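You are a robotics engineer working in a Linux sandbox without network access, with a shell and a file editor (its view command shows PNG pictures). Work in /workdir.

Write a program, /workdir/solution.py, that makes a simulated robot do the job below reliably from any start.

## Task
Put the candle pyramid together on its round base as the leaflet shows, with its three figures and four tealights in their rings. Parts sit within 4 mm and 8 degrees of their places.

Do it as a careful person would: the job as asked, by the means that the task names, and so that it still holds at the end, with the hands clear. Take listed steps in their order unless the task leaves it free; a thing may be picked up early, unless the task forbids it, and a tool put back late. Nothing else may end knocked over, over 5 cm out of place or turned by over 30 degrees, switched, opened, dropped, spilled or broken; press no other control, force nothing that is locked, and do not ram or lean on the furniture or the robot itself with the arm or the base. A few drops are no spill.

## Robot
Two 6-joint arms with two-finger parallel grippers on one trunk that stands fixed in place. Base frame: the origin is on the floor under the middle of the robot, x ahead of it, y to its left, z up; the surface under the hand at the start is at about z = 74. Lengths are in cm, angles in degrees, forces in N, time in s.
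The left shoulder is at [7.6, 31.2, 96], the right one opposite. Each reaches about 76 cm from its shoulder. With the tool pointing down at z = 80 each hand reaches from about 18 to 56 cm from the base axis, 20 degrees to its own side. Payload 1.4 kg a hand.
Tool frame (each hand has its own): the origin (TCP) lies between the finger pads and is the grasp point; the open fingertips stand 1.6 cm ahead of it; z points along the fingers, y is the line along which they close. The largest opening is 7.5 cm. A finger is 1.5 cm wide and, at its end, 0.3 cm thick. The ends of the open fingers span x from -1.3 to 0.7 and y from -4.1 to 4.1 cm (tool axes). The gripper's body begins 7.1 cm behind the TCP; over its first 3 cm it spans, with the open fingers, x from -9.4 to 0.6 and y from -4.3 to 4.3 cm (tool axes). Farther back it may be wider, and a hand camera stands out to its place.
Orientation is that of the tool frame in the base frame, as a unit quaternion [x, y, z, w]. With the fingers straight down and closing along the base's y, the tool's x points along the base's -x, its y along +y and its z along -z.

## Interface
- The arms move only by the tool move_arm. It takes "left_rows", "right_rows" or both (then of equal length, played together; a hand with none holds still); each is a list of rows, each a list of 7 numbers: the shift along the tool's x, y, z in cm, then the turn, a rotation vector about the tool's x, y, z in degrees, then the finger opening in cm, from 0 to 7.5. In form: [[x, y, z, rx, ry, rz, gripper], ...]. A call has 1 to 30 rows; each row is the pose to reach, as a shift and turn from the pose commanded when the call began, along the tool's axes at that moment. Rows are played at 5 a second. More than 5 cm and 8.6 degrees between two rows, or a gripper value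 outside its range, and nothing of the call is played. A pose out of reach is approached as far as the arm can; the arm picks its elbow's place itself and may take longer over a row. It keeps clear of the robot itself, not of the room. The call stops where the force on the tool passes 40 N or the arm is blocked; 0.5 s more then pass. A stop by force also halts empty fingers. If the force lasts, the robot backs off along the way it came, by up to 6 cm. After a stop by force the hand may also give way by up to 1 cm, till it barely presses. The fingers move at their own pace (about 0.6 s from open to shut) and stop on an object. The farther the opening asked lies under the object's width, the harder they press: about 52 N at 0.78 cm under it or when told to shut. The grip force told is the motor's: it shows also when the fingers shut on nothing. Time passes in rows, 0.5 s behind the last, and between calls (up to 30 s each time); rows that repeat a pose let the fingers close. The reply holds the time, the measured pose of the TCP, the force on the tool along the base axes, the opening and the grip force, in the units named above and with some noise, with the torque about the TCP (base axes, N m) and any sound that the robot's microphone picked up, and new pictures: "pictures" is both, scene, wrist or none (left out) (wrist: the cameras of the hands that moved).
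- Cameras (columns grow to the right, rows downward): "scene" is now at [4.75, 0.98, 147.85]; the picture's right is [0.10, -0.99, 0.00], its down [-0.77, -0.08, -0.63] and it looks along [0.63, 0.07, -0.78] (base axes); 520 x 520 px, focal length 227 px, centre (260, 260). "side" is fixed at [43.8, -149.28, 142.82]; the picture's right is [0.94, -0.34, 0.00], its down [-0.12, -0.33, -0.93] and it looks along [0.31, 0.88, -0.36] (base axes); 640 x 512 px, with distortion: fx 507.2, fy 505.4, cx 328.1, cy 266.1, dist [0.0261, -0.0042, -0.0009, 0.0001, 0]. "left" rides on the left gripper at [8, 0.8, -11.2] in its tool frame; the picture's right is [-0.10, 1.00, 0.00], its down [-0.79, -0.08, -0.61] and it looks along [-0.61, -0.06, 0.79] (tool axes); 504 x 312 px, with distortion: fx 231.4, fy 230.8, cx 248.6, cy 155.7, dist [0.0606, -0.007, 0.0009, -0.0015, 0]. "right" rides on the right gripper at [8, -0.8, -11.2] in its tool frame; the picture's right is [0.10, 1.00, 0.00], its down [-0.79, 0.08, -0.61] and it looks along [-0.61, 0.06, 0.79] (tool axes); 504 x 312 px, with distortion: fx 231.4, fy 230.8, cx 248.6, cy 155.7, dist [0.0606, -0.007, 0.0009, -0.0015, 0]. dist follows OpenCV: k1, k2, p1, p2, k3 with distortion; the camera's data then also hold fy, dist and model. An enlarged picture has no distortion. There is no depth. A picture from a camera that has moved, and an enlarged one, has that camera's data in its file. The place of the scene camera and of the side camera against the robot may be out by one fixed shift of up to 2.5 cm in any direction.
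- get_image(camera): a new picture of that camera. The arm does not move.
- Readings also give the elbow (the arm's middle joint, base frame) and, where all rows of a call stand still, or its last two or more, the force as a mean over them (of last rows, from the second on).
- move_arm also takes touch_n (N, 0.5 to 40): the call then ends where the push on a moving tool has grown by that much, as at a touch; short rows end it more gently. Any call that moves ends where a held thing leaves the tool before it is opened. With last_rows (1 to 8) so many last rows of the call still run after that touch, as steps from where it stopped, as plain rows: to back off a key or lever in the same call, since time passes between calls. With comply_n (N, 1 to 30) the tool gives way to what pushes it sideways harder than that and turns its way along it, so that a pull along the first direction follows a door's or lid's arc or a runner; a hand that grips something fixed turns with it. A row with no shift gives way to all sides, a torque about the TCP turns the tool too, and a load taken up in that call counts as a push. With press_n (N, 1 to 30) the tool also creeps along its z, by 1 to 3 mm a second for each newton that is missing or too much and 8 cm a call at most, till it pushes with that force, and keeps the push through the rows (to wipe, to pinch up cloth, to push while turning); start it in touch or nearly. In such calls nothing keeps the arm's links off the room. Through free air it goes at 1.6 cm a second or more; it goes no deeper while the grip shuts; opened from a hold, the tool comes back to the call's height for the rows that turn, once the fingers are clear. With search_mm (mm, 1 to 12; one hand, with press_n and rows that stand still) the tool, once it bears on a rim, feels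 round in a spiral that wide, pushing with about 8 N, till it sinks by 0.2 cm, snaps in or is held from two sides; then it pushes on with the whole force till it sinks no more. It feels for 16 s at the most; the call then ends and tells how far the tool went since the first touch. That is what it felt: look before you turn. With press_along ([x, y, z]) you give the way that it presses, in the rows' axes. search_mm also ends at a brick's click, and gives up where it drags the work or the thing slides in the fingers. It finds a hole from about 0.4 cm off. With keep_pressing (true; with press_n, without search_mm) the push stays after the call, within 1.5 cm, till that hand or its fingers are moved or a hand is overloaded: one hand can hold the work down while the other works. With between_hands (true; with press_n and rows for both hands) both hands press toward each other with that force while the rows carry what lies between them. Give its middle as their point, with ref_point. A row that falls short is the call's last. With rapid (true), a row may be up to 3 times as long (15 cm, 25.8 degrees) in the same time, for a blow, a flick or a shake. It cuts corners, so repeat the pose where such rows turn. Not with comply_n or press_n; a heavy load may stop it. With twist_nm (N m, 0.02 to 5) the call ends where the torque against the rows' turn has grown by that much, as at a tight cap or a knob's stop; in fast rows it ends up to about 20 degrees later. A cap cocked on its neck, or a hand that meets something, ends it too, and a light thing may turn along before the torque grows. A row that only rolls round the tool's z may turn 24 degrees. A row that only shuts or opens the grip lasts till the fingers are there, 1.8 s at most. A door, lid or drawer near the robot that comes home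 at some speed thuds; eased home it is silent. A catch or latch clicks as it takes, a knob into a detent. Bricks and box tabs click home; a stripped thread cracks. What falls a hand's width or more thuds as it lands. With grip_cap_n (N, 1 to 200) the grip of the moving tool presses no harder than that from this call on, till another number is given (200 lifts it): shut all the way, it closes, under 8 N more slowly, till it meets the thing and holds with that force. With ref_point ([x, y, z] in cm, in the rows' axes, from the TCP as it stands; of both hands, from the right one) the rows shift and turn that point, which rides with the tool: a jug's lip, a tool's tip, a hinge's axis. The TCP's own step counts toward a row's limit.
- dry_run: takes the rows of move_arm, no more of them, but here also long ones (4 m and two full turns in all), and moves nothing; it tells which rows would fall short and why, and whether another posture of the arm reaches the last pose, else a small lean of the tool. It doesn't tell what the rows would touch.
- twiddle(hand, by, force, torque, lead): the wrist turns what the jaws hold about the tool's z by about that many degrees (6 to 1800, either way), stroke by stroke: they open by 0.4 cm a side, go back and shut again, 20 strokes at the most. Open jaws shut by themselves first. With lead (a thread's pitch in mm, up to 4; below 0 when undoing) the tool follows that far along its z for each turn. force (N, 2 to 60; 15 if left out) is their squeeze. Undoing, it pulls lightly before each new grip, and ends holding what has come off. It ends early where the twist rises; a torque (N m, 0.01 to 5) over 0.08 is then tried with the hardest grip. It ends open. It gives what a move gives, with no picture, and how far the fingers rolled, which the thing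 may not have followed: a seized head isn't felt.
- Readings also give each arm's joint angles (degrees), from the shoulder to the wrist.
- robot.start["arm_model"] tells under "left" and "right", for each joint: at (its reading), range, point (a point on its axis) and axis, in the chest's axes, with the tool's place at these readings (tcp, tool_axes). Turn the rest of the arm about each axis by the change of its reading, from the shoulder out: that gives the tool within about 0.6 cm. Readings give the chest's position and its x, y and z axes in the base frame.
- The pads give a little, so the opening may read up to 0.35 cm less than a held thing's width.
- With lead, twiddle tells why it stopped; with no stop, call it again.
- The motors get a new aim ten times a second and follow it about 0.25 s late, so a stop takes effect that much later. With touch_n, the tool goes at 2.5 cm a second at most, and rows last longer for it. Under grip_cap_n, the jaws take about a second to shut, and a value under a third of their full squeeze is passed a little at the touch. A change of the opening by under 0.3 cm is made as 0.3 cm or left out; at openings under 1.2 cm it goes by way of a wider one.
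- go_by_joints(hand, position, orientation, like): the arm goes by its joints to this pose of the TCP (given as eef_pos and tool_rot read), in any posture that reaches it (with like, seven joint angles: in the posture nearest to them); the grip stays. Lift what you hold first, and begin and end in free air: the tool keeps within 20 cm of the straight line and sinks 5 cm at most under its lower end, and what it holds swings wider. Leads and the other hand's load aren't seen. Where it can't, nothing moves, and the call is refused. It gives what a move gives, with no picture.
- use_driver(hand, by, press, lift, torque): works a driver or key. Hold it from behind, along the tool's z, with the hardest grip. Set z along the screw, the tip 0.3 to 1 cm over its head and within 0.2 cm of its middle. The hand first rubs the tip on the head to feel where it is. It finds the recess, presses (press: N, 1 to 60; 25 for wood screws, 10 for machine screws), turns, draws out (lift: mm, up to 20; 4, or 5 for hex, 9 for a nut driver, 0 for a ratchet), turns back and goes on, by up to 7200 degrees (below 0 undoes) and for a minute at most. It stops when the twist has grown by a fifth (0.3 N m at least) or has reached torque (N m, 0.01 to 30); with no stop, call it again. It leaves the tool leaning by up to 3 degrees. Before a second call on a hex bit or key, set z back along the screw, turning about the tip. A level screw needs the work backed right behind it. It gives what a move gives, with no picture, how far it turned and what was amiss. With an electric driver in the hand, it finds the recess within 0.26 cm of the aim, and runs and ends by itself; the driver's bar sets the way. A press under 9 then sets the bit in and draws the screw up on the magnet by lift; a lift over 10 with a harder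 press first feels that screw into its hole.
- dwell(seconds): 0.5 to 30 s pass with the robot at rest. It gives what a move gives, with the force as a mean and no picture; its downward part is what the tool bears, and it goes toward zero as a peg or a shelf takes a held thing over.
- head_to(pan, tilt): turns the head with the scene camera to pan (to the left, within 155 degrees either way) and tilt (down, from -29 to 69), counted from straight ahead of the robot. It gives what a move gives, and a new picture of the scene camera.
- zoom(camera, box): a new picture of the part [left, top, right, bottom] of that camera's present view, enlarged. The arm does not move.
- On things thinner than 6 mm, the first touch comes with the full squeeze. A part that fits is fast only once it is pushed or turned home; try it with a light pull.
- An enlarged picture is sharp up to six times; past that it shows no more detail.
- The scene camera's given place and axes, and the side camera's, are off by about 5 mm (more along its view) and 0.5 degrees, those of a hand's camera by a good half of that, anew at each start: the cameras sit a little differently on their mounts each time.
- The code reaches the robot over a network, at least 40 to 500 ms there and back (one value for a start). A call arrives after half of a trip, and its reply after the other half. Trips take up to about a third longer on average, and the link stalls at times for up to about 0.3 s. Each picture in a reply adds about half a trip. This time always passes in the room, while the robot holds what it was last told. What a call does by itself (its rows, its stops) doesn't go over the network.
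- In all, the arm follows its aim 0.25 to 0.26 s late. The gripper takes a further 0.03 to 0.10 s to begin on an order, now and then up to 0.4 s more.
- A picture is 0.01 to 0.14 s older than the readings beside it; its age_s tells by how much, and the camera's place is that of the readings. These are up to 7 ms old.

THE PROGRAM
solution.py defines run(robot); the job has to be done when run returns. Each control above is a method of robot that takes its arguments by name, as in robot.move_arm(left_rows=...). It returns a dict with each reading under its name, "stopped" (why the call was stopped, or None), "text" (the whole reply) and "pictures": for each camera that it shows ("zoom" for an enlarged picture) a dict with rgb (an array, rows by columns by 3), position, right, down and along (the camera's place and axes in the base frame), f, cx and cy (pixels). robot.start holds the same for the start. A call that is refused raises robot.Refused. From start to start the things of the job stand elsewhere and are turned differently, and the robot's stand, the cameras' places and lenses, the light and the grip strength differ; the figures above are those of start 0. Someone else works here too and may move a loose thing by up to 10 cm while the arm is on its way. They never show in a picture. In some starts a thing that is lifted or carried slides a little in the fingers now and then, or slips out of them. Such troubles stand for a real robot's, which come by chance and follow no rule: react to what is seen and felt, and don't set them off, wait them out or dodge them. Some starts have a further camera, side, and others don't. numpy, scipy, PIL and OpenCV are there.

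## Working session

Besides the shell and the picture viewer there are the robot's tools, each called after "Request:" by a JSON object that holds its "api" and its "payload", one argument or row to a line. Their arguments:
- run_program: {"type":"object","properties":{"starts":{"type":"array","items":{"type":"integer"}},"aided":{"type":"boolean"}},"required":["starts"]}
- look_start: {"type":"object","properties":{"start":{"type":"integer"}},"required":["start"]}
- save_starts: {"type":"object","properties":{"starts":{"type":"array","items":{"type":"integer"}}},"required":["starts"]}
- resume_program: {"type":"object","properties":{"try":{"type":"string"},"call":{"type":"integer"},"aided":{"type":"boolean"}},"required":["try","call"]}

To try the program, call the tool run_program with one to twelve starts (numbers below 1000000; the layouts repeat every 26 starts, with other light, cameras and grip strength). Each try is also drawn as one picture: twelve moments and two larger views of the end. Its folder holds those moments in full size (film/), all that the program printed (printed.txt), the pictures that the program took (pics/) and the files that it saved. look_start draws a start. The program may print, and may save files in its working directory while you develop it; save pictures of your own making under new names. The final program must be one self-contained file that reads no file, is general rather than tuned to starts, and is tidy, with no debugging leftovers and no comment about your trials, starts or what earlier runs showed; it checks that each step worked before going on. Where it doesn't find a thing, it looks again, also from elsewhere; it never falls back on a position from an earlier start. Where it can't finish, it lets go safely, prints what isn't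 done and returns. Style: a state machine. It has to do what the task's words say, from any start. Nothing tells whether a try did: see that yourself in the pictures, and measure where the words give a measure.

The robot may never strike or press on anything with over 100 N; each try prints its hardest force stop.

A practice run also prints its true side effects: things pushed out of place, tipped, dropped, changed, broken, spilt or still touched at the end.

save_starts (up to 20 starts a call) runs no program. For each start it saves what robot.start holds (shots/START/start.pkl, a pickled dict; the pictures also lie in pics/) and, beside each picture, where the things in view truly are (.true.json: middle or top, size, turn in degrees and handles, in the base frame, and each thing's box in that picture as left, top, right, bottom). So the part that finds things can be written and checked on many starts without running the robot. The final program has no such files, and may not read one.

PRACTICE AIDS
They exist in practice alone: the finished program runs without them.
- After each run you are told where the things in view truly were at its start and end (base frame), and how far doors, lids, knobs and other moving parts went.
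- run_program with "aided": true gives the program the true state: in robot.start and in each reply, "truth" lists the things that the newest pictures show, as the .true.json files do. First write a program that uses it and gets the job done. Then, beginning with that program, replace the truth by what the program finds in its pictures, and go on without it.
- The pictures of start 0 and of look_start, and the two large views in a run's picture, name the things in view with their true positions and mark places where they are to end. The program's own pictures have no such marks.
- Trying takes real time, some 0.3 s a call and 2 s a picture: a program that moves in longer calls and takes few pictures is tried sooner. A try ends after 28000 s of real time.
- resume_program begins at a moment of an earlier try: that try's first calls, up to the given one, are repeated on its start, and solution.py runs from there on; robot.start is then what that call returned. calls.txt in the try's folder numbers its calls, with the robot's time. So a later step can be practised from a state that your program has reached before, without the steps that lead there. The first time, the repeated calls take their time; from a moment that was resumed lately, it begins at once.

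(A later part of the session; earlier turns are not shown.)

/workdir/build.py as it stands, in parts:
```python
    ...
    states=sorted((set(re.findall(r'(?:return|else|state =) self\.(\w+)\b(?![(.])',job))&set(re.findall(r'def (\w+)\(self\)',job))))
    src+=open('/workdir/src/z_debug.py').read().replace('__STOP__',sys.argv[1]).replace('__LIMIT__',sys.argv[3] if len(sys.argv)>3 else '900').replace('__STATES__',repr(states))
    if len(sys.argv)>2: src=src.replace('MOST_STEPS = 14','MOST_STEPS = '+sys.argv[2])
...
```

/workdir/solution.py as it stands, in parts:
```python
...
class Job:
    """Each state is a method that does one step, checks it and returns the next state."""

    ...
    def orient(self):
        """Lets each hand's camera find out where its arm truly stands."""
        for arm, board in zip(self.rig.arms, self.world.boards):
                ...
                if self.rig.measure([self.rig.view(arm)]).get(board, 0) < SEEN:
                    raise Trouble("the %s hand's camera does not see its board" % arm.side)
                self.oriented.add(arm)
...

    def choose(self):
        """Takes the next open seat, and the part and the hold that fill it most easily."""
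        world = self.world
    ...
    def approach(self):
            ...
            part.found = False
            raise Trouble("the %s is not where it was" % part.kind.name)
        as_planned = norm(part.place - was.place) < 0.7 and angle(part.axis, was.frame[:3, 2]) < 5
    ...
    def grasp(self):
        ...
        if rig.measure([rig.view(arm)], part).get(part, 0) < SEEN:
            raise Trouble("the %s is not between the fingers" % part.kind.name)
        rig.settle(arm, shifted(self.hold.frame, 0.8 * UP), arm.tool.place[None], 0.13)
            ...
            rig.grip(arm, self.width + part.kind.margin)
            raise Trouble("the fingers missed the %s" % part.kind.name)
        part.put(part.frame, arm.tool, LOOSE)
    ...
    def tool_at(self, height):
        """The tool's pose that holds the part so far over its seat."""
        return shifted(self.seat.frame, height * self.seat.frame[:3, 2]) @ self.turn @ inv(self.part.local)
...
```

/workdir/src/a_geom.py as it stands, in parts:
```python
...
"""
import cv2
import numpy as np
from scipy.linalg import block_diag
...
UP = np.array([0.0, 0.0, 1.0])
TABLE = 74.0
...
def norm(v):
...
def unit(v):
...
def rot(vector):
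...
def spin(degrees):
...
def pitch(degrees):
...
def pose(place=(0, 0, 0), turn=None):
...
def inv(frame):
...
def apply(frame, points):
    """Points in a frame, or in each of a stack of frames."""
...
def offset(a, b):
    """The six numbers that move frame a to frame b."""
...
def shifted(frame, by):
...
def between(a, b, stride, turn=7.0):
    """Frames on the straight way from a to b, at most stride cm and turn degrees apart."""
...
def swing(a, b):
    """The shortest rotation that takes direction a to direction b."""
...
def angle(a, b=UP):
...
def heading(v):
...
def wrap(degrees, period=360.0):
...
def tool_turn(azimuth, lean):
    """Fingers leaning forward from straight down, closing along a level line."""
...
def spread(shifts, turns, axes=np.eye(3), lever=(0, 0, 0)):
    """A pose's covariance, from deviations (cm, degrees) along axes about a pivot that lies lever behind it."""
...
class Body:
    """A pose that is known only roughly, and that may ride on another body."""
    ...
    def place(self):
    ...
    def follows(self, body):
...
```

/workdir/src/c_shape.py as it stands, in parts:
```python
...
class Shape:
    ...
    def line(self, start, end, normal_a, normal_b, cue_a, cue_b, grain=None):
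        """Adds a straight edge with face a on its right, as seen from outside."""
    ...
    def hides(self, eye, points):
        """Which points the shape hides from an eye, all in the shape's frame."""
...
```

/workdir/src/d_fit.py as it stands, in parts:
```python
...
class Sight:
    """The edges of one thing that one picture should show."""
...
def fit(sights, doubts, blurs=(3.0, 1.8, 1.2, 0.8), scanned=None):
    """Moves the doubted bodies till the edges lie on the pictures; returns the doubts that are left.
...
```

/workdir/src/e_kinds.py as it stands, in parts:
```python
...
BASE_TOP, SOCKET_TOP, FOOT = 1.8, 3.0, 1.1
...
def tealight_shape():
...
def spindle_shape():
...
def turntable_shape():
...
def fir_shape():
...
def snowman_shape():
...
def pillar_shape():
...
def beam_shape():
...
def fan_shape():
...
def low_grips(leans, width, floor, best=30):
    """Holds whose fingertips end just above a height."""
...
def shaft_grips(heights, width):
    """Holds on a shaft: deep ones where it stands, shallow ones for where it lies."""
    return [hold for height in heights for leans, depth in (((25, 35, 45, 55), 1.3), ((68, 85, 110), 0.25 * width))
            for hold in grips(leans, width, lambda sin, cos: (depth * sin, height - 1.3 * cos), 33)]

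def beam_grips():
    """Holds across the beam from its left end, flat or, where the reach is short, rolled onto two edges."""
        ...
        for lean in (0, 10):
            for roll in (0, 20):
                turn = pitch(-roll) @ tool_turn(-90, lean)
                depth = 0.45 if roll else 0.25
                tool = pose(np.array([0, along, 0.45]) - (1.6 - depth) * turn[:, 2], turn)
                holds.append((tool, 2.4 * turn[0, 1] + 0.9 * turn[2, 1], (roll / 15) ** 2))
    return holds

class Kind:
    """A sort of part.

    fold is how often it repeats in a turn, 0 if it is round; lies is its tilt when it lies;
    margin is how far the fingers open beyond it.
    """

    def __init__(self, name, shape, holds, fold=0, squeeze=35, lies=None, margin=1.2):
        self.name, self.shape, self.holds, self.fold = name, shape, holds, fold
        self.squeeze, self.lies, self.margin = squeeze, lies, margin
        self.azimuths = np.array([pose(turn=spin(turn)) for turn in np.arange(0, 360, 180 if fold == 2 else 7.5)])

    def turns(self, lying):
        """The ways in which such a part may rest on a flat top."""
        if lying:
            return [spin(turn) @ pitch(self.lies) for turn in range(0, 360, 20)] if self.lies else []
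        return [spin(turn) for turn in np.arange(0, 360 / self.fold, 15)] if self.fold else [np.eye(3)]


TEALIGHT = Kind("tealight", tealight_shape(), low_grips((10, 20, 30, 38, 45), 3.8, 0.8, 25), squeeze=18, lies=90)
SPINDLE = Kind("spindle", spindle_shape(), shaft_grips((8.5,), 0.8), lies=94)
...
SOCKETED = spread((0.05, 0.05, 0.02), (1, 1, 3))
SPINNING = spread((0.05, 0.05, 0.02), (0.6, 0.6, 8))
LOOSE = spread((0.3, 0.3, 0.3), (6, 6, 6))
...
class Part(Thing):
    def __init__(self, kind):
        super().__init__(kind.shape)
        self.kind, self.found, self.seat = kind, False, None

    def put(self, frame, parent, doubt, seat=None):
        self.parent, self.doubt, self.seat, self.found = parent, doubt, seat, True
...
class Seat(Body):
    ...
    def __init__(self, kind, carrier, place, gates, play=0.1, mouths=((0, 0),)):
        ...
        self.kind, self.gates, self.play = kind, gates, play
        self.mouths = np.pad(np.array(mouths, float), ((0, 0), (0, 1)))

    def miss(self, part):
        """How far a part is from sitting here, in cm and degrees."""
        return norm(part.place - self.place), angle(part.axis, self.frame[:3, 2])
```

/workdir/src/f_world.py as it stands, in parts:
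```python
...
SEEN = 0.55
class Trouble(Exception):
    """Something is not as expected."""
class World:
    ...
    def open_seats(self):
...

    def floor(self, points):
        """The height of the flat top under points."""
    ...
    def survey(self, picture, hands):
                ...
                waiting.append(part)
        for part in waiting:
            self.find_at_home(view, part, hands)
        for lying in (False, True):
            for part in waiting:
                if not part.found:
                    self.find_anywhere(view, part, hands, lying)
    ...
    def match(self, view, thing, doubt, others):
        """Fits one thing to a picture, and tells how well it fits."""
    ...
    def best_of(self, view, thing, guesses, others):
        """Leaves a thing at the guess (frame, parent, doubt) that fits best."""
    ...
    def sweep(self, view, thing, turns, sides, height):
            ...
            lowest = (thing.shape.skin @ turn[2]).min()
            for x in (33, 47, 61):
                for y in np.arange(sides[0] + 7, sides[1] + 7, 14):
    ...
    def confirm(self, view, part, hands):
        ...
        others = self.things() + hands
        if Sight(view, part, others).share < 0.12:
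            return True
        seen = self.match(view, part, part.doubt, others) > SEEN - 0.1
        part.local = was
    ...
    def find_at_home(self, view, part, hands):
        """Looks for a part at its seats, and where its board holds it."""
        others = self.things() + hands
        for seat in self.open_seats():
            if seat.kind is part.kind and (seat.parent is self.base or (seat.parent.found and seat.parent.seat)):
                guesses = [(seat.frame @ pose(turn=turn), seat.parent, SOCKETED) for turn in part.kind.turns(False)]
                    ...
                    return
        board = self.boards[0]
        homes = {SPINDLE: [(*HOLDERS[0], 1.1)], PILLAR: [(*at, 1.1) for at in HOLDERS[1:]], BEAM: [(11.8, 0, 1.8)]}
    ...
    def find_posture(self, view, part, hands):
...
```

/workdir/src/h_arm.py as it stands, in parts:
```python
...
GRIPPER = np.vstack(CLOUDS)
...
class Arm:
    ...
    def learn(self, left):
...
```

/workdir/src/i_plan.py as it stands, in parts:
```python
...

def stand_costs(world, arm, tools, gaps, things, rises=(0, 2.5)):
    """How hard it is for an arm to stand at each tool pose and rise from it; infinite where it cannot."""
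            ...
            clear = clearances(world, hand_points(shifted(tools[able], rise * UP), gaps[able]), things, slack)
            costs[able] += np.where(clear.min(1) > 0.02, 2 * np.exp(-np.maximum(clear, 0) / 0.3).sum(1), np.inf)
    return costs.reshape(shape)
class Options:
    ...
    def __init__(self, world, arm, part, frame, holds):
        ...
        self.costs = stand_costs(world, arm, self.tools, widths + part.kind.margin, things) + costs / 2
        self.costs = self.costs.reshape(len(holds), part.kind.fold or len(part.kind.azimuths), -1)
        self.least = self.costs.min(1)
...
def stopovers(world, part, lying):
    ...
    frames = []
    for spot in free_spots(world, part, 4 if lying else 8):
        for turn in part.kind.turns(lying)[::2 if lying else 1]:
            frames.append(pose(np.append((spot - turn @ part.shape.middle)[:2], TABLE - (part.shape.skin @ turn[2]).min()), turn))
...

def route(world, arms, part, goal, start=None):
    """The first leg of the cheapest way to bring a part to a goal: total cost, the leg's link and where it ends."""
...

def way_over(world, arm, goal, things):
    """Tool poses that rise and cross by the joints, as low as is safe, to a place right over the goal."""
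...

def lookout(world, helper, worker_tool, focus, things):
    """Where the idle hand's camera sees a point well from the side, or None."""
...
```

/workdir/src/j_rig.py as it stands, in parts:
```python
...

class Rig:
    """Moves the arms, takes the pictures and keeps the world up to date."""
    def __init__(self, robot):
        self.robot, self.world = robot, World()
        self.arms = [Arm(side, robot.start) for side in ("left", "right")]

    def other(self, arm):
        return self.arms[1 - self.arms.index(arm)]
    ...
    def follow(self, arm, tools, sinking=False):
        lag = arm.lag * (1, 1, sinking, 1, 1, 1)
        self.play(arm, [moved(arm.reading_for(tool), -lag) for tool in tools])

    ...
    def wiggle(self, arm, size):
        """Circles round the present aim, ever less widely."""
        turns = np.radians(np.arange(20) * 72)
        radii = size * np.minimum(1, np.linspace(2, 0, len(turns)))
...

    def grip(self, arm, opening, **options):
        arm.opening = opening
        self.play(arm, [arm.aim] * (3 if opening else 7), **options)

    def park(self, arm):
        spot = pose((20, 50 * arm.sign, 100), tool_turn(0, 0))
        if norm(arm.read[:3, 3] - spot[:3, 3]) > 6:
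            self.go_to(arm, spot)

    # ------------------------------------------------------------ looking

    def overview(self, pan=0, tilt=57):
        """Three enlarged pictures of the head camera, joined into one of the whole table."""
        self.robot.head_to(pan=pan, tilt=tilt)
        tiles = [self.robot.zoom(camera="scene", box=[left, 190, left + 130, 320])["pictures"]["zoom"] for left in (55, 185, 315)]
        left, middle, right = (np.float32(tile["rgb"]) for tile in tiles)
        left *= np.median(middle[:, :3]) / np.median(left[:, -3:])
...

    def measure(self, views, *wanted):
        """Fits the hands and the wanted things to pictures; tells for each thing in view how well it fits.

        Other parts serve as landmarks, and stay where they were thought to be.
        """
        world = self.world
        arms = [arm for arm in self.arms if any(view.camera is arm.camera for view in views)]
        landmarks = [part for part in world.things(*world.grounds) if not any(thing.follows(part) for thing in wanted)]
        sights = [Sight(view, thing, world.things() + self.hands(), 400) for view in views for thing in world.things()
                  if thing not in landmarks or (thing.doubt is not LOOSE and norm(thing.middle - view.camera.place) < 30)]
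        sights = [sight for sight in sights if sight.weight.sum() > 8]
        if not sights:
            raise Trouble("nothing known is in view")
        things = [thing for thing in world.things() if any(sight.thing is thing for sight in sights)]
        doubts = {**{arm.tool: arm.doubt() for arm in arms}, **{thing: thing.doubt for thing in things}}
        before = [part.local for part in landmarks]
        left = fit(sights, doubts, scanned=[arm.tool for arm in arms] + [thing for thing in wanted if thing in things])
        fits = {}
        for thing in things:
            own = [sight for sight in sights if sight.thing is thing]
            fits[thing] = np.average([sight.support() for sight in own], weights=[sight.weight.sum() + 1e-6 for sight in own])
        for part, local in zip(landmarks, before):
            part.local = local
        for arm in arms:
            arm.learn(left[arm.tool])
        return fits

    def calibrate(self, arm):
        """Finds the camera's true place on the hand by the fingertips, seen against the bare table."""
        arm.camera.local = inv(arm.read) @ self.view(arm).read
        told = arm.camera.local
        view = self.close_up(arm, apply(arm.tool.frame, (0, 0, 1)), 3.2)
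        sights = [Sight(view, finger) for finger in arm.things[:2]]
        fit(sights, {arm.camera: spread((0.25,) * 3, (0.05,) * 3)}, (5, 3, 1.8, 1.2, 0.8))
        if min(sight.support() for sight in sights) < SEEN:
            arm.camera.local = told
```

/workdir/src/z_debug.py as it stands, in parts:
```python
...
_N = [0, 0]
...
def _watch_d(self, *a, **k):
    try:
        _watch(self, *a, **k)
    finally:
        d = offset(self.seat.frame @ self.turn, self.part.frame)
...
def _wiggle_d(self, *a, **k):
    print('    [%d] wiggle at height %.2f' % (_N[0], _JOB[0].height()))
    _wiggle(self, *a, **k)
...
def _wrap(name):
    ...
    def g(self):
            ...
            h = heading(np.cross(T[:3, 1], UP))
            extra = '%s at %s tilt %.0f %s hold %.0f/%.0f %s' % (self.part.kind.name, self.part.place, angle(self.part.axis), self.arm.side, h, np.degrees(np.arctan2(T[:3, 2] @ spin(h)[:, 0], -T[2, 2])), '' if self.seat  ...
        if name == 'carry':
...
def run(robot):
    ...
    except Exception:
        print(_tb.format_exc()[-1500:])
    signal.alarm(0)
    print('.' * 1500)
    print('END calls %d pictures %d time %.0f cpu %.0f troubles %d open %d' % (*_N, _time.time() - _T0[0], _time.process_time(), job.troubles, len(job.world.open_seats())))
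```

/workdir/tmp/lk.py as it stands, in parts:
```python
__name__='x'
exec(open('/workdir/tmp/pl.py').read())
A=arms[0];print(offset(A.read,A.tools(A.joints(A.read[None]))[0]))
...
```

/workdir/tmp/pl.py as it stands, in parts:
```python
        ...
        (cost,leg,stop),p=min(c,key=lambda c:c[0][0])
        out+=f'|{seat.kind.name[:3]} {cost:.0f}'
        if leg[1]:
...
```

View /workdir/tmp/a.png

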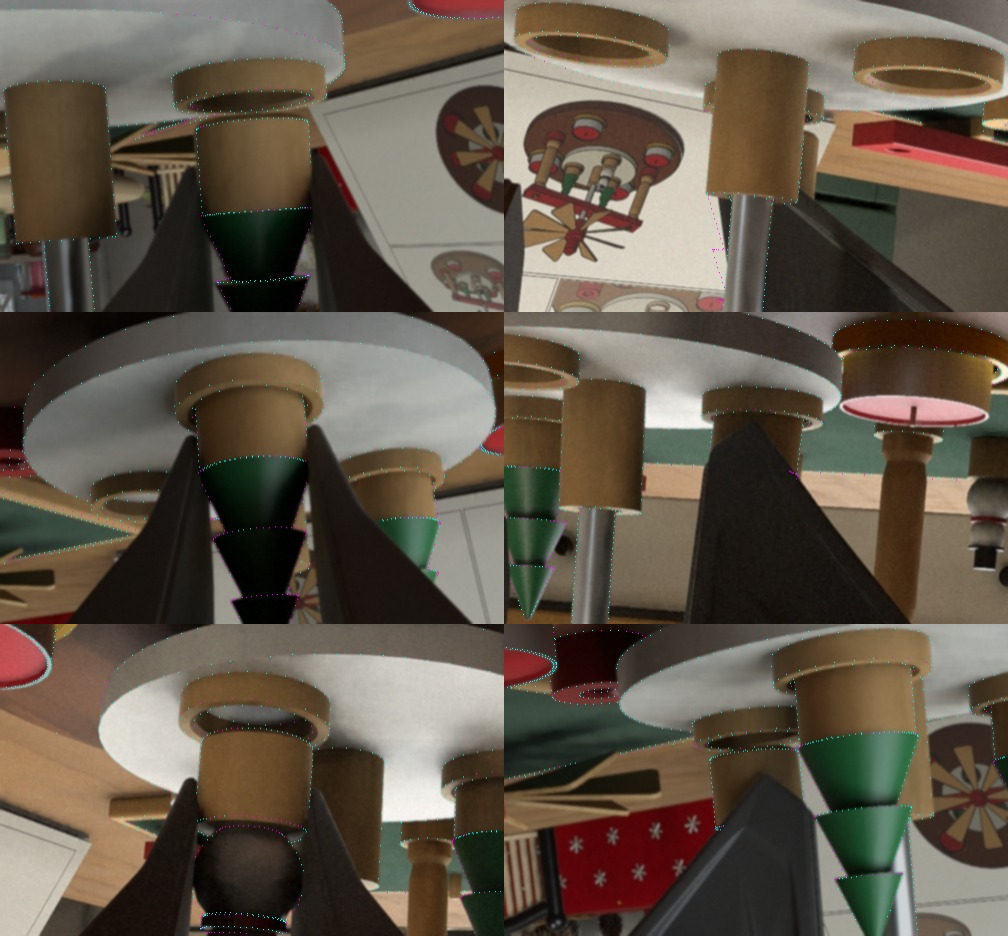

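```bash
cd /workdir && cp -r src old/src1 && python - <<'E'
def sub(f,a,b):
    s=open(f).read();assert s.count(a)==1,(f,a,s.count(a));open(f,'w').write(s.replace(a,b))
def cut(f,a,b,new):
    s=open(f).read();i=s.index(a);j=s.index(b,i) if b else len(s);open(f,'w').write(s[:i]+new+s[j:])
K='src/e_kinds.py'
sub(K,'''def beam_grips():''','''def both_ways(holds):
    """Adds the holds that take a lying part from above with the hand turned round."""
    return holds + [(tool @ pose(turn=spin(180)), width, cost) for tool, width, cost in holds if angle(-tool[:3, 2]) > 80]


def beam_grips():''')
cut(K,'class Kind:','    def turns(','''class Kind:
    """A sort of part.

    fold is how often it repeats in a turn, 0 if it is round; lies is its tilt when it lies; from a tilt of
    rocks it stands up by itself. The fingers open by margin beyond it, and are aimed dip under their hold.
    """

    def __init__(self, name, shape, holds, fold=0, squeeze=35, lies=None, rocks=0, margin=1.2, dip=0.0):
        self.name, self.shape, self.holds, self.fold, self.lies = name, shape, both_ways(holds), fold, lies
        self.squeeze, self.rocks, self.margin, self.dip = squeeze, rocks, margin, dip
        self.azimuths = np.array([pose(turn=spin(turn)) for turn in np.arange(0, 360, 180 if fold == 2 else 7.5)])

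    def tipped(self, hold):
        """A hold that is too level for a flat top, as it is with the part set down on the edge of its foot."""
        tool, foot = hold[0], self.shape.skin[self.shape.skin[:, 2] < 0.01, 0].max()
        tilt = np.radians(np.clip(angle(-tool[:3, 2]) - 48, 0, self.rocks))
        return pose(foot * np.sin(tilt) * UP, rot(tilt * unit(np.cross(UP, tool[:3, 2])))) @ tool, *hold[1:]

''')
cut(K,'TEALIGHT = ','\nSTEADY','''FIGURE_GRIPS = low_grips((25, 32, 39, 45, 50, 56, 64, 70, 98), 2.0, 0.7, 36)
TEALIGHT = Kind("tealight", tealight_shape(), low_grips((10, 20, 30, 38, 45), 3.8, 0.85, 22), squeeze=18, lies=90)
SPINDLE = Kind("spindle", spindle_shape(), shaft_grips((8.5,), 0.8), lies=94)
TURNTABLE = Kind("turntable", turntable_shape(), low_grips((40, 45, 50), 1.78, 1.4, 42), fold=3)
FIR = Kind("fir", fir_shape(), FIGURE_GRIPS, lies=101, rocks=19)
SNOWMAN = Kind("snowman", snowman_shape(), FIGURE_GRIPS, lies=96, rocks=17)
PILLAR = Kind("pillar", pillar_shape(), shaft_grips((5.2, 6.4), 1.6), lies=90)
BEAM = Kind("cross beam", beam_shape(), beam_grips(), fold=2, margin=0.8, dip=0.25)
FAN = Kind("fan wheel", fan_shape(), low_grips((20, 30, 38, 45, 52), 1.77, 3.1), fold=8)
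''')
sub(K,'((68, 85, 110), 0.25 * width)','((66, 75, 90), 0.25 * width)')
sub(K,'''        self.kind, self.found, self.seat = kind, False, None
''','''        self.kind, self.found, self.seat = kind, False, None
        self.failures = Counter()
''')
sub('src/a_geom.py','import cv2\n','from collections import Counter\n\nimport cv2\n')
sub(K,'''        self.mouths = ''','''        self.sunk = min(0.35, gates[-1] - 0.22)
        self.mouths = ''')
cut(K,'    def miss(',None,'''    def miss(self, part):
        """How far a part is from sitting here: sideways and upward in cm, and its tilt in degrees."""
        frame = inv(self.frame) @ part.frame
        mouths = apply(frame, self.mouths)
        return cdist(mouths[:, :2], self.mouths[:, :2]).min(1).max(), np.abs(mouths[:, 2]).max(), angle(frame[:3, 2])
''')
W='src/f_world.py'
sub(W,'for x in (33, 47, 61):','for x in (26, 38, 50, 62):')
sub(W,'''    def floor(''','''    def seats_for(self, part):
        """The open seats for such a part whose carriers are in their places."""
        return [seat for seat in self.open_seats() if seat.kind is part.kind
                and (seat.parent is self.base or (seat.parent.found and seat.parent.seat))]

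    def book(self, part):
        """Notes a part as seated if it is; its frame is then the seat's, as far as its looks allow."""
        for seat in self.seats_for(part):
            aside, over, tilt = seat.miss(part)
            if aside < 0.25 and over < 0.25 and tilt < 5:
                turn = heading(seat.frame[:3, :3].T @ part.frame[:3, 0])
                turn -= wrap(turn, 360 / part.kind.fold) if part.kind.fold else 0
                part.put(part.frame @ pose(turn=spin(-turn)), seat.parent, SPINNING if part.kind.fold > 2 else SOCKETED, seat)

    def floor(''')
cut(W,'        for seat in self.open_seats():\n            if seat.kind is part.kind and (seat.parent is self.base or','        board = self.boards[0]','''        for seat in self.seats_for(part):
            guesses = [(seat.frame @ pose(turn=turn), seat.parent, SOCKETED) for turn in part.kind.turns(False)]
            if self.best_of(view, part, guesses[:1] if part.kind is BEAM else guesses, others) > SEEN:
                part.found, part.seat = True, seat
                return
''')
sub(W,'seen = self.match(view, part, part.doubt, others) > SEEN - 0.1','seen = self.match(view, part, part.doubt, others) > (0.25 if part.seat else SEEN - 0.1)')
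sub(W,'''        if Sight(view, part, others).share < 0.12:''','''        if Sight(view, part, others).share < (0.3 if part.seat else 0.12):''')
P='src/i_plan.py'
sub(P,'rises=(0, 2.5)):','rises=(0, 2.5, 5, 8, 11)):')
sub(P,'''            costs[able] += np.where(clear.min(1) > 0.02, 2 * np.exp(-np.maximum(clear, 0) / 0.3).sum(1), np.inf)''',
'''            tight = np.exp(-np.maximum(clear, 0) / 0.3).sum(1)
            costs[able] += np.where(clear.min(1) > 0.02, tight * (2 if rise < 3 else 1), np.inf)''')
sub(P,'''        self.costs = self.costs.reshape(''','''        self.costs += np.array([[part.failures[arm, k]] for k in range(len(holds))])
        self.costs = self.costs.reshape(''')
cut(P,'def route(','def way_over','''def landing(world, arm, part, frame, holds):
    """The ways to set a part down at a stopover."""
    return Options(world, arm, part, frame, [part.kind.tipped(hold) if angle(frame[:3, 2]) < 45 else hold for hold in holds])


def route(world, arms, part, goal):
    """The first leg of the cheapest way to bring a part to a goal: total cost, the leg's link and its stopover."""
    def options(frame, way=Options):
        return [way(world, arm, part, frame, part.kind.holds) for arm in arms]

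    here, ends = options(part.frame), options(goal)
    leg = link(here, ends)
    best, stops = (leg[0], leg, None), []
    for lying in (False, True) if angle(part.axis) > 45 else (False,):
        if best[0] < (30 if lying else 12):
            break
        for frame in stopovers(world, part, lying):
            there = options(frame)
            onward = min([link(there, ends)[0]] + [link(there, other)[0] + cost + 8 for other, cost in stops])
            if not lying:
                there = options(frame, landing)
                stops.append((there, onward))
            leg = link(here, there)
            if leg[0] + onward + 8 < best[0]:
                best = leg[0] + onward + 8, leg, frame
    return best


''')
sub(P,'free_spots(world, part, 4 if lying else 8)','free_spots(world, part, 3 if lying or part.kind.fold else 6)')
sub(P,'part.kind.turns(lying)[::2 if lying else 1]','part.kind.turns(lying)[::2]')
cut(P,'def lookout(',None,'''def lookouts(world, helper, worker, focus, things):
    """Poses, the best first, from which the idle hand's camera sees a point from another side than the working one."""
    aim = np.append(focus[:2], (focus[2] + TABLE + BASE_TOP) / 2)
    tools, costs = [], []
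    for azimuth in range(-120, 121, 12):
        for lean in (22, 35, 48):
            for distance in (24, 29, 35):
                turn, sight = tool_turn(azimuth, lean), tool_turn(azimuth, lean + 23)[:, 2]
                tools.append(pose(aim - distance * sight - turn @ helper.camera.local[:3, 3], turn))
                costs.append(3 * (sight @ unit(focus - worker.camera.place)) ** 2 + distance / 12)
    tools = np.array(tools)
    costs = np.array(costs) + stand_costs(world, helper, tools, 7.5, things, (-2,))
    ring = np.array([spin(turn)[:, 0] for turn in range(0, 360, 45)])
    spots, rated = np.vstack([focus + 1.2 * ring, focus + 0.6 * ring + 0.7 * UP]), []
    for k in np.argsort(costs)[:min(70, np.isfinite(costs).sum())]:
        column = hand_points(tools[k:k + 1], 7.5)[0, ::3] + np.outer(np.arange(-12, 13, 4), UP)[:, None]
        if min(thing.distance(column, 4).min() for thing in worker.things) > 3:
            eye = apply(tools[k], helper.camera.local[:3, 3])
            hidden = [t.shape.hides(apply(inv(t.frame), eye), apply(inv(t.frame), spots)) for t in things + worker.things]
            rated.append((costs[k] + 6 * np.any(hidden, 0).mean(), k))
    return [tools[k] for _, k in sorted(rated)]
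''')
R='src/j_rig.py'
sub(R,'''        self.arms = [Arm(side, robot.start) for side in ("left", "right")]
''','''        self.arms = [Arm(side, robot.start) for side in ("left", "right")]
        self.missed = set()
''')
sub(R,'''        lag = arm.lag * (1, 1, sinking, 1, 1, 1)
''','''        """Goes along true poses; unless it is to sink onto them, the hand is aimed a little high, as it sags."""
        lag = arm.lag if sinking else np.r_[arm.lag[:2], -0.7, arm.lag[3:]]
''')
sub(R,'''        turns = np.radians(np.arange(20) * 72)''','''        turns = np.radians(np.arange(18) * 60)''')
cut(R,'    def grip(','    # ------------------------------------------------------------ looking','''    def grip(self, arm, opening, **options):
        """Works the fingers, with the hand aimed at where it is so that it stays there."""
        arm.opening = opening
        self.play(arm, [arm.read] * (3 if opening else 7), **options)

    def park(self, arm):
        spot = parking(arm)
        if norm(arm.read[:3, 3] - spot[:3, 3]) > 8:
            try:
                way = way_over(self.world, arm, spot, self.obstacles(arm))
            except Trouble:
                back = shifted(arm.tool.frame, -5 * arm.tool.frame[:3, 2])
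                way = between(arm.tool.frame, back, 1.2) + [shifted(back, max(102 - back[2, 3], 0) * UP)]
            self.follow(arm, way + between(way[-1], spot, 3))

''')
sub(R,'''class Rig:''','''def parking(arm, out=50):
    return pose((20, out * arm.sign, 100), tool_turn(0, 0))


class Rig:''')
sub(R,'def overview(self, pan=0, tilt=57):','def overview(self):')
sub(R,'pan=pan, tilt=tilt','pan=0, tilt=60')
cut(R,'    def measure(','    def calibrate','''    def measure(self, views, *wanted):
        """Fits the hands and the wanted things to pictures; tells for each thing in view how well it fits.

        Other parts serve as landmarks, and stay where they were thought to be.
        """
        world = self.world
        arms = [arm for arm in self.arms if any(view.camera is arm.camera for view in views)]
        landmarks = [part for part in world.things(*world.grounds) if not any(thing.follows(part) for thing in wanted)]
        sights = [Sight(view, thing, world.things() + self.hands(), 400) for view in views for thing in world.things()
                  if thing not in landmarks or (thing.doubt is not LOOSE and norm(thing.middle - view.camera.place) < 30)]
        sights = [sight for sight in sights if sight.weight.sum() > 8]
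        if not sights:
            return {}
        things = [thing for thing in world.things() if any(sight.thing is thing for sight in sights)]
        doubts = {**{arm.tool: arm.doubt() for arm in arms}, **{thing: thing.doubt for thing in things}}
        before = {body: body.local for body in doubts}
        left = fit(sights, doubts, scanned=[arm.tool for arm in arms] + [thing for thing in wanted if thing in things])
        weights, supports = np.array([(sight.weight.sum() + 1e-6, sight.support()) for sight in sights]).T
        shares = {thing: weights * [sight.thing is thing for sight in sights] for thing in things}
        fits = {thing: np.average(supports, weights=share) for thing, share in shares.items()}
        sound = np.average(supports, weights=weights) > 0.4
        for body, local in before.items():
            if body in landmarks or not sound or (body in fits and fits[body] < 0.3):
                body.local = local
        for arm in arms if sound else ():
            arm.learn(left[arm.tool])
        for thing in set(things) - self.missed - set(wanted):
            if fits[thing] < 0.22 and shares[thing].sum() > 30 and norm(thing.middle - views[0].camera.place) < 30:
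                self.missed.add(thing)
                raise Trouble("something on the table has been moved")
        return fits

    def find_in_hand(self, arm, view):
        """Looks for a part that has slid or swung in the fingers."""
        part, tool = arm.load, arm.tool.frame
        turns = [pitch(turn) for turn in (0, -14, 14, -30, 30)] + [rot((np.radians(turn), 0, 0)) for turn in (-20, 20)]
        doubt = spread((0.45, 0.1, 0.45), (3, 6, 4), tool[:3, :3], part.place - tool[:3, 3])
        guesses = [(tool @ pose(turn=turn) @ part.local, arm.tool, doubt) for turn in turns]
        self.world.best_of(view, part, guesses, self.world.things() + self.hands())

''')
E
cat > src/k_job.py <<'E'


# ---------------------------------------------------------------- the job, as a state machine

HOVER, PRESS = 0.4, 0.3
MOST_TROUBLES, MOST_TRIES, MOST_STEPS = 14, 6, 400


class Job:
    """Each state is a method that does one step, checks it and returns the next state."""

    def __init__(self, robot):
        self.refused = robot.Refused
        self.rig = Rig(robot)
        self.world = self.rig.world
        self.arm = self.part = self.seat = self.hold = self.grip = self.stopover = self.turn = None
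        self.width = self.gate = self.tries = self.troubles = 0
        self.watchers, self.oriented = [], set()

    def run(self):
        state = self.prepare
        for _ in range(MOST_STEPS):
            if state is None or self.troubles > MOST_TROUBLES:
                break
            state = self.attempt(state)
        if state is not None:
            self.attempt(self.let_go)
            self.attempt(self.clear_hands)
        for seat in self.world.open_seats():
            print("Not done: a %s is not in its place." % seat.kind.name)

    def attempt(self, state):
        try:
            return state()
        except (Trouble, self.refused) as trouble:
            print("Trouble: %s." % trouble)
            self.troubles += 1
            if self.part:
                self.part.failures[self.arm, self.grip] += 1
            return self.survey if all(arm.lens for arm in self.rig.arms) else self.prepare

    def holding(self):
        return bool(self.arm and self.arm.load)

    # ------------------------------------------------------------ finding out what to do

    def prepare(self):
        for arm in self.rig.arms:
            arm.opening = 7.5
            self.rig.play(arm, between(arm.aim, parking(arm, 40), 3))
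            self.rig.calibrate(arm)
            self.rig.play(arm, [parking(arm)])
        return self.survey

    def clear_hands(self):
        for arm in sorted(self.rig.arms, key=lambda arm: arm is self.arm):
            self.rig.park(arm)

    def survey(self):
        """Looks over the whole table with the hands out of the way: at the start, after trouble and at the end."""
        self.clear_hands()
        self.world.survey(self.rig.overview(), self.rig.hands())
        if self.holding():
            return self.carry if self.world.open_seats()[0] is self.seat and self.stopover is None else self.put_aside
        return self.choose if self.world.open_seats() else None

    def orient(self):
        """Lets each hand's camera find out where its arm truly stands."""
        for arm, board in zip(self.rig.arms, self.world.boards):
            if arm not in self.oriented:
                self.rig.go_to(arm, pose((36, board.place[1], 97), tool_turn(0, 15)))
                if self.rig.measure([self.rig.view(arm)]).get(board, 0) < SEEN:
                    raise Trouble("the %s hand's camera does not see its board" % arm.side)
                self.oriented.add(arm)
        return self.choose

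    def choose(self):
        """Takes the next open seat, and the part and the hold that fill it most easily."""
        world = self.world
        if len(self.oriented) < 2:
            return self.orient
        if not world.open_seats():
            return self.survey
        self.seat = world.open_seats()[0]
        parts = [part for part in world.parts if part.kind is self.seat.kind and part.found and not part.seat]
        if not parts:
            return self.search
        plans = [(route(world, self.rig.arms, part, self.seat.frame), part) for part in parts]
        (cost, (_, options, grip, turn), self.stopover), part = min(plans, key=lambda plan: plan[0][0])
        if np.isinf(cost):
            raise Trouble("no hand can bring a %s to its place" % part.kind.name)
        tool, self.width = options.best(grip, turn)
        self.part, self.arm, self.grip, self.hold = part, options.arm, grip, Body(inv(part.frame) @ tool, part)
        return self.approach

    def search(self):
        """Looks for a missing part from elsewhere, with the hands' cameras."""
        rig, world = self.rig, self.world
        part = next(part for part in world.parts if part.kind is self.seat.kind and not part.found)
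        for arm in rig.arms:
            rig.park(rig.other(arm))
            arm.opening = 7.5
            for x, out, azimuth in ((36, 30, 0), (44, 14, -55), (26, 8, -30), (34, 38, 25)):
                rig.go_to(arm, pose((x, world.base.place[1] + out * arm.sign, 102), tool_turn(azimuth * arm.sign, 12)))
                view = rig.view(arm)
                rig.measure([view])
                world.find([part], view, rig.hands())
                if part.found:
                    return self.choose
        self.troubles += 3
        raise Trouble("a %s is nowhere to be seen" % part.kind.name)

    # ------------------------------------------------------------ taking a part

    def approach(self):
        """Goes over the part, with the whole hand above its top, and measures it from there."""
        rig, arm, part = self.rig, self.arm, self.part
        rig.park(rig.other(arm))
        arm.opening = self.width + part.kind.margin
        top, lowest = apply(part.frame, part.shape.skin)[:, 2].max(), apply(self.hold.frame, GRIPPER)[:, 2].min()
        rig.go_over(arm, shifted(self.hold.frame, np.clip(top - lowest + 0.5, 2.5, 6) * UP))
        view, was = rig.view(arm), Body(part.frame)
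        support = rig.measure([view], part).get(part, 0)
        if support < (0.8 if part.doubt is LOOSE else SEEN + 0.05) and not self.world.find_posture(view, part, rig.hands()):
            part.found = False
            raise Trouble("the %s is not where it was" % part.kind.name)
        self.world.book(part)
        as_planned = norm(part.middle - apply(was.frame, part.shape.middle)) < 0.7 and angle(part.axis, was.frame[:3, 2]) < 6
        return self.grasp if as_planned and not part.seat else self.choose

    def grasp(self):
        rig, arm, part = self.rig, self.arm, self.part
        rig.sink(arm, shifted(self.hold.frame, 2 * UP), 1.2)
        rig.settle(arm, shifted(self.hold.frame, UP), arm.tool.place[None], 0.5)
        if rig.measure([rig.view(arm)], part).get(part, 0) < SEEN - 0.1:
            raise Trouble("the %s is not between the fingers" % part.kind.name)
        rig.settle(arm, shifted(self.hold.frame, 0.8 * UP), arm.tool.place[None], 0.15)
        rig.sink(arm, shifted(self.hold.frame, -part.kind.dip * UP))
        rig.grip(arm, 0, grip_cap_n=part.kind.squeeze)
        if abs(arm.gap + 0.1 - self.width) > 0.35:
            rig.grip(arm, self.width + part.kind.margin)
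            raise Trouble("the fingers missed the %s" % part.kind.name)
        part.put(part.frame, arm.tool, LOOSE)
        part.local = shifted(part.local, (0, -apply(part.local, self.hold.local[:3, 3])[1], 0))
        arm.load, arm.width = part, arm.gap
        return self.carry if self.stopover is None else self.put_aside

    # ------------------------------------------------------------ putting it in

    def tool_at(self, height):
        """The tool's pose that holds the part so far over its seat."""
        return shifted(self.seat.frame, height * self.seat.frame[:3, 2]) @ self.turn @ inv(self.part.local)

    def height(self):
        return apply(inv(self.seat.frame), self.part.place)[2]

    def as_held(self):
        return [(inv(self.part.local), self.width, 0)]

    def watch(self, views=None):
        """Measures the part against its seat; tells whether it has kept its place in the fingers."""
        rig, part, arm = self.rig, self.part, self.arm
        radius, was = 1.8 + np.abs(part.shape.skin[:, :2]).max(), part.local
        views = views or [rig.close_up(each, part.place + 0.6 * UP, radius) for each in self.watchers]
        for again in (False, True):
            if arm.load:
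                part.doubt = spread((0.25, 0.06, 0.25), (1.5, 4, 3), arm.tool.frame[:3, :3], part.place - arm.tool.place)
            fits = rig.measure(views, self.seat.parent, part)
            if again or not arm.load or fits.get(part, 1) > SEEN - 0.1:
                break
            rig.find_in_hand(arm, views[0])
        if fits.get(self.seat.parent, 1) < SEEN - 0.1 or fits.get(part, 1) < 0.33:
            raise Trouble("the %s or its seat does not show where it should" % part.kind.name)
        change = offset(was, part.local)
        return norm(change[:3]) < 0.8 and np.degrees(norm(change[3:])) < 7

    def carry(self):
        """Brings the part over its seat, and finds the seat with the same hand's camera."""
        rig, arm, part, seat = self.rig, self.arm, self.part, self.seat
        options = Options(self.world, arm, part, seat.frame, self.as_held())
        if np.isinf(options.least[0, 0]):
            part.failures[arm, self.grip] += 2
            return self.put_aside
        self.turn = inv(seat.frame) @ options.best(0, 0)[0] @ part.local
        self.gate, self.tries = seat.gates[0], 0
        rig.park(rig.other(arm))
        rig.go_over(arm, self.tool_at(self.gate + 1.5))
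        if not self.watch([rig.view(arm)]):
            return self.carry
        rig.sink(arm, self.tool_at(self.gate + 1.5), 1.0)
        return self.post_watcher

    def post_watcher(self):
        """Brings the other hand's camera to watch from the side, where there is room for it."""
        rig, helper = self.rig, self.rig.other(self.arm)
        self.watchers, helper.opening = [self.arm], 7.5
        focus = apply(self.seat.frame, (0, 0, self.gate))
        for spot in lookouts(self.world, helper, self.arm, focus, self.world.things(self.part))[:6]:
            try:
                way = way_over(self.world, helper, spot, rig.obstacles(helper))
            except Trouble:
                continue
            rig.follow(helper, way + between(way[-1], spot, 2))
            rig.measure([rig.view(helper)], self.part)
            self.watchers.append(helper)
            break
        return self.line_up

    def line_up(self):
        """Holds the part just over its gate till the cameras see it in line."""
        rig, arm, part, seat = self.rig, self.arm, self.part, self.seat
        for attempt in range(4):
            mouths = apply(part.frame, seat.mouths)
            rig.settle(arm, self.tool_at(self.gate + HOVER), mouths, seat.play, self.gate == seat.gates[0])
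            if not self.watch():
                return self.carry
            aside, _, tilt = seat.miss(part)
            if aside < seat.play * (1.3 + attempt / 3) and tilt < 2.5 + attempt:
                break
        return self.lower

    def lower(self):
        """Lowers the part through its gate, stage by stage, and checks that it goes along."""
        rig, arm, seat = self.rig, self.arm, self.seat
        following = [gate for gate in seat.gates if gate < self.gate]
        end = following[0] + 1.0 if following else -PRESS
        for stage, height in enumerate([*np.arange(self.gate - 0.8, end + 0.7, -2.5), end]):
            rig.sink(arm, self.tool_at(height), 0.8 if stage else 0.25)
            allowed = max(height + 0.5, seat.sunk)
            if self.height() > allowed:
                rig.wiggle(arm, 0.45)
            if self.height() > allowed:
                return self.back_off
        if following:
            self.gate = following[0]
            return self.line_up
        self.watch()
        aside, over, tilt = seat.miss(self.part)
        return self.release if aside < 0.25 and over < seat.sunk + 0.08 and tilt < 8 else self.back_off

    def back_off(self):
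        self.tries += 1
        self.rig.follow(self.arm, between(self.arm.tool.frame, self.tool_at(self.gate + 1.2), 1.0))
        if self.tries >= MOST_TRIES:
            print("Trouble: the %s does not go in as it is held." % self.part.kind.name)
            self.troubles += 1
            self.part.failures[self.arm, self.grip] += 2
            return self.put_aside
        return self.line_up if self.watch() else self.carry

    def open_hand(self):
        arm, part = self.arm, self.part
        arm.load = None
        part.put(part.frame, None, LOOSE)
        self.rig.grip(arm, self.width + part.kind.margin)
        self.rig.go_over(arm, arm.tool.frame)

    def release(self):
        """Lets go, and looks whether the part sits; one that does not will be taken again."""
        self.open_hand()
        self.watch()
        self.world.book(self.part)
        return self.choose

    # ------------------------------------------------------------ setting it down

    def put_aside(self):
        """Sets the part down on the bare table, to take it anew."""
        rig, world, arm, part = self.rig, self.world, self.arm, self.part
        rig.park(rig.other(arm))
        planned = [] if self.stopover is None else [self.stopover]
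        for frame in planned + stopovers(world, part, False) + stopovers(world, part, True):
            options = landing(world, arm, part, frame, self.as_held())
            if np.isfinite(options.least[0, 0]):
                break
        else:
            raise Trouble("there is no place to set the %s down" % part.kind.name)
        goal = options.best(0, 0)[0] @ part.local
        rig.go_over(arm, shifted(goal @ inv(part.local), 1.5 * UP))
        rig.measure([rig.view(arm)], part)
        rig.sink(arm, shifted(goal @ inv(part.local), -0.2 * UP))
        self.open_hand()
        part.put(pose(np.append(part.place[:2], frame[2, 3]), swing(part.axis, frame[:3, 2]) @ part.frame[:3, :3]), None, LOOSE)
        return self.choose

    def let_go(self):
        """Gives up what the hand holds without dropping it."""
        if self.holding():
            self.stopover = None
            self.put_aside()


def run(robot):
    Job(robot).run()
E
python - <<'E'
def sub(f,a,b):
    s=open(f).read();assert s.count(a)==1,(f,a,s.count(a));open(f,'w').write(s.replace(a,b))
sub('/workdir/src/f_world.py','''        for part in waiting:
            self.find_at_home(view, part, hands)
        for lying in (False, True):
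            for part in waiting:
''','''        self.find(waiting, view, hands)

    def find(self, parts, view, hands):
        for part in parts:
            self.find_at_home(view, part, hands)
        for lying in (False, True):
            for part in parts:
''')
D='/workdir/src/z_debug.py'
sub(D,"'' if self.seat in self.world.seats else 'STOPOVER'","'' if self.stopover is None else 'STOPOVER'")
sub(D,"        _watch(self, *a, **k)\n","        return _watch(self, *a, **k)\n")
sub(D,"    print('    [%d] wiggle at height %.2f' % (_N[0], _JOB[0].height()))","    print('    [%d] wiggle at height %.2f' % (_N[0], _JOB[0].height()), _JOB[0].part.place - _JOB[0].seat.place)")
sub(D,"        print(_tb.format_exc()[-1500:])","        print(_tb.format_exc()[-1500:])\n        crashed = True")
sub(D,"    print('.' * 1500)\n","    print(' ' * 1500)\n")
E
cat > tmp/ly.py <<'E'
__name__='x'
exec(open('/workdir/tmp/pl.py').read())
import faulthandler;faulthandler.dump_traceback_later(200,exit=True)
def show(w,p,seat):
    t0=time.time();cost,leg,stop=route(w,arms,p,seat.frame)
    return f"{cost:.0f}"+(f"{leg[1].arm.side[0]}{angle(-p.kind.holds[leg[2]][0][:3,2]):.0f}{'' if stop is None else 'S' if angle(stop[:3,2])<45 else 'L'}" if leg[1] else '')+f"({time.time()-t0:.0f}s)"
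w=load(38)
for seat in w.seats:
    c=[p for p in w.parts if p.kind is seat.kind and not p.seat];p=c[0]
    print(p.kind.name,p.place,round(angle(p.axis)),show(w,p,seat),flush=True)
    if p.kind in(FIR,PILLAR,SPINDLE) and len(c)==(1 if p.kind is SPINDLE else 2):
        was=p.frame;o=[]
        for T in p.kind.turns(True)[::3]:
            p.frame=pose((34,w.base.place[1]+22,TABLE-(p.shape.skin@T[2]).min()),T);o.append(show(w,p,seat))
        print('    lying',*o,flush=True);p.frame=was
    p.put(seat.frame,seat.parent,SOCKETED,seat)
E
export OMP_NUM_THREADS=1; timeout 220 python tmp/ly.py
```

```text
tealight [ 44.52 -23.34  75.  ] 0 2r38(1s)
tealight [ 44.45 -30.54  75.  ] 0 1r30(0s)
tealight [ 44.55 -43.41  74.  ] 0 1r20(1s)
tealight [ 51.46 -23.4   75.  ] 0 1r20(1s)
spindle [61.84 11.38 75.1 ] 1 1l35(1s)
    lying inf(11s) 5l75(1s) 5l66(1s) 4r66(1s) 4l66(1s) 5l75(1s)
turntable [57.65 23.94 75.  ] 0 1l45(0s)
fir [52.12 16.02 75.  ] 0 4l56(1s)
    lying 16l98L(13s) 7l70(0s) 16l98L(13s) 4r64(0s) 5l64(0s) 6r70(0s)
fir [46.43 33.19 75.3 ] 100 4l64(0s)
snowman [46.07 13.97 75.  ] 0 2l39(1s)
pillar [55.83 11.45 75.1 ] 0 2l45(2s)
    lying 4l66(1s) 4l66(1s) 5l66(1s) 4r66(1s) 4l66(1s) 4l66(1s)
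pillar [49.83 11.51 75.1 ] 0 2l25(2s)
cross beam [68.22 19.34 75.8 ] 0 inf(1s)
fan wheel [ 64.02 -30.19  75.  ] 0 1r30(0s)
```

```bash
cd /workdir && python - <<'E'
def sub(f,a,b):
    s=open(f).read();assert s.count(a)==1,(f,a,s.count(a));open(f,'w').write(s.replace(a,b))
sub('src/e_kinds.py','''            for roll in (0, 20):''','''            for roll, depth, cost in ((0, 0.25, 0), (20, 0.45, 1.8), (24, 0.35, 7)):''')
sub('src/e_kinds.py','''                depth = 0.45 if roll else 0.25
''','')
sub('src/e_kinds.py','(roll / 15) ** 2))','cost))')
E
export OMP_NUM_THREADS=1; timeout 100 python tmp/pl.py 38 26 | tr '|' '\n' | grep cro; grep -n "while" src/*.py; python build.py 13 6 1350; python -m pyflakes solution.py 2>/dev/null | head
```

```text
cro 11 l-91/11>-87
cro 6 l-90/0>-90
1881 lines
```

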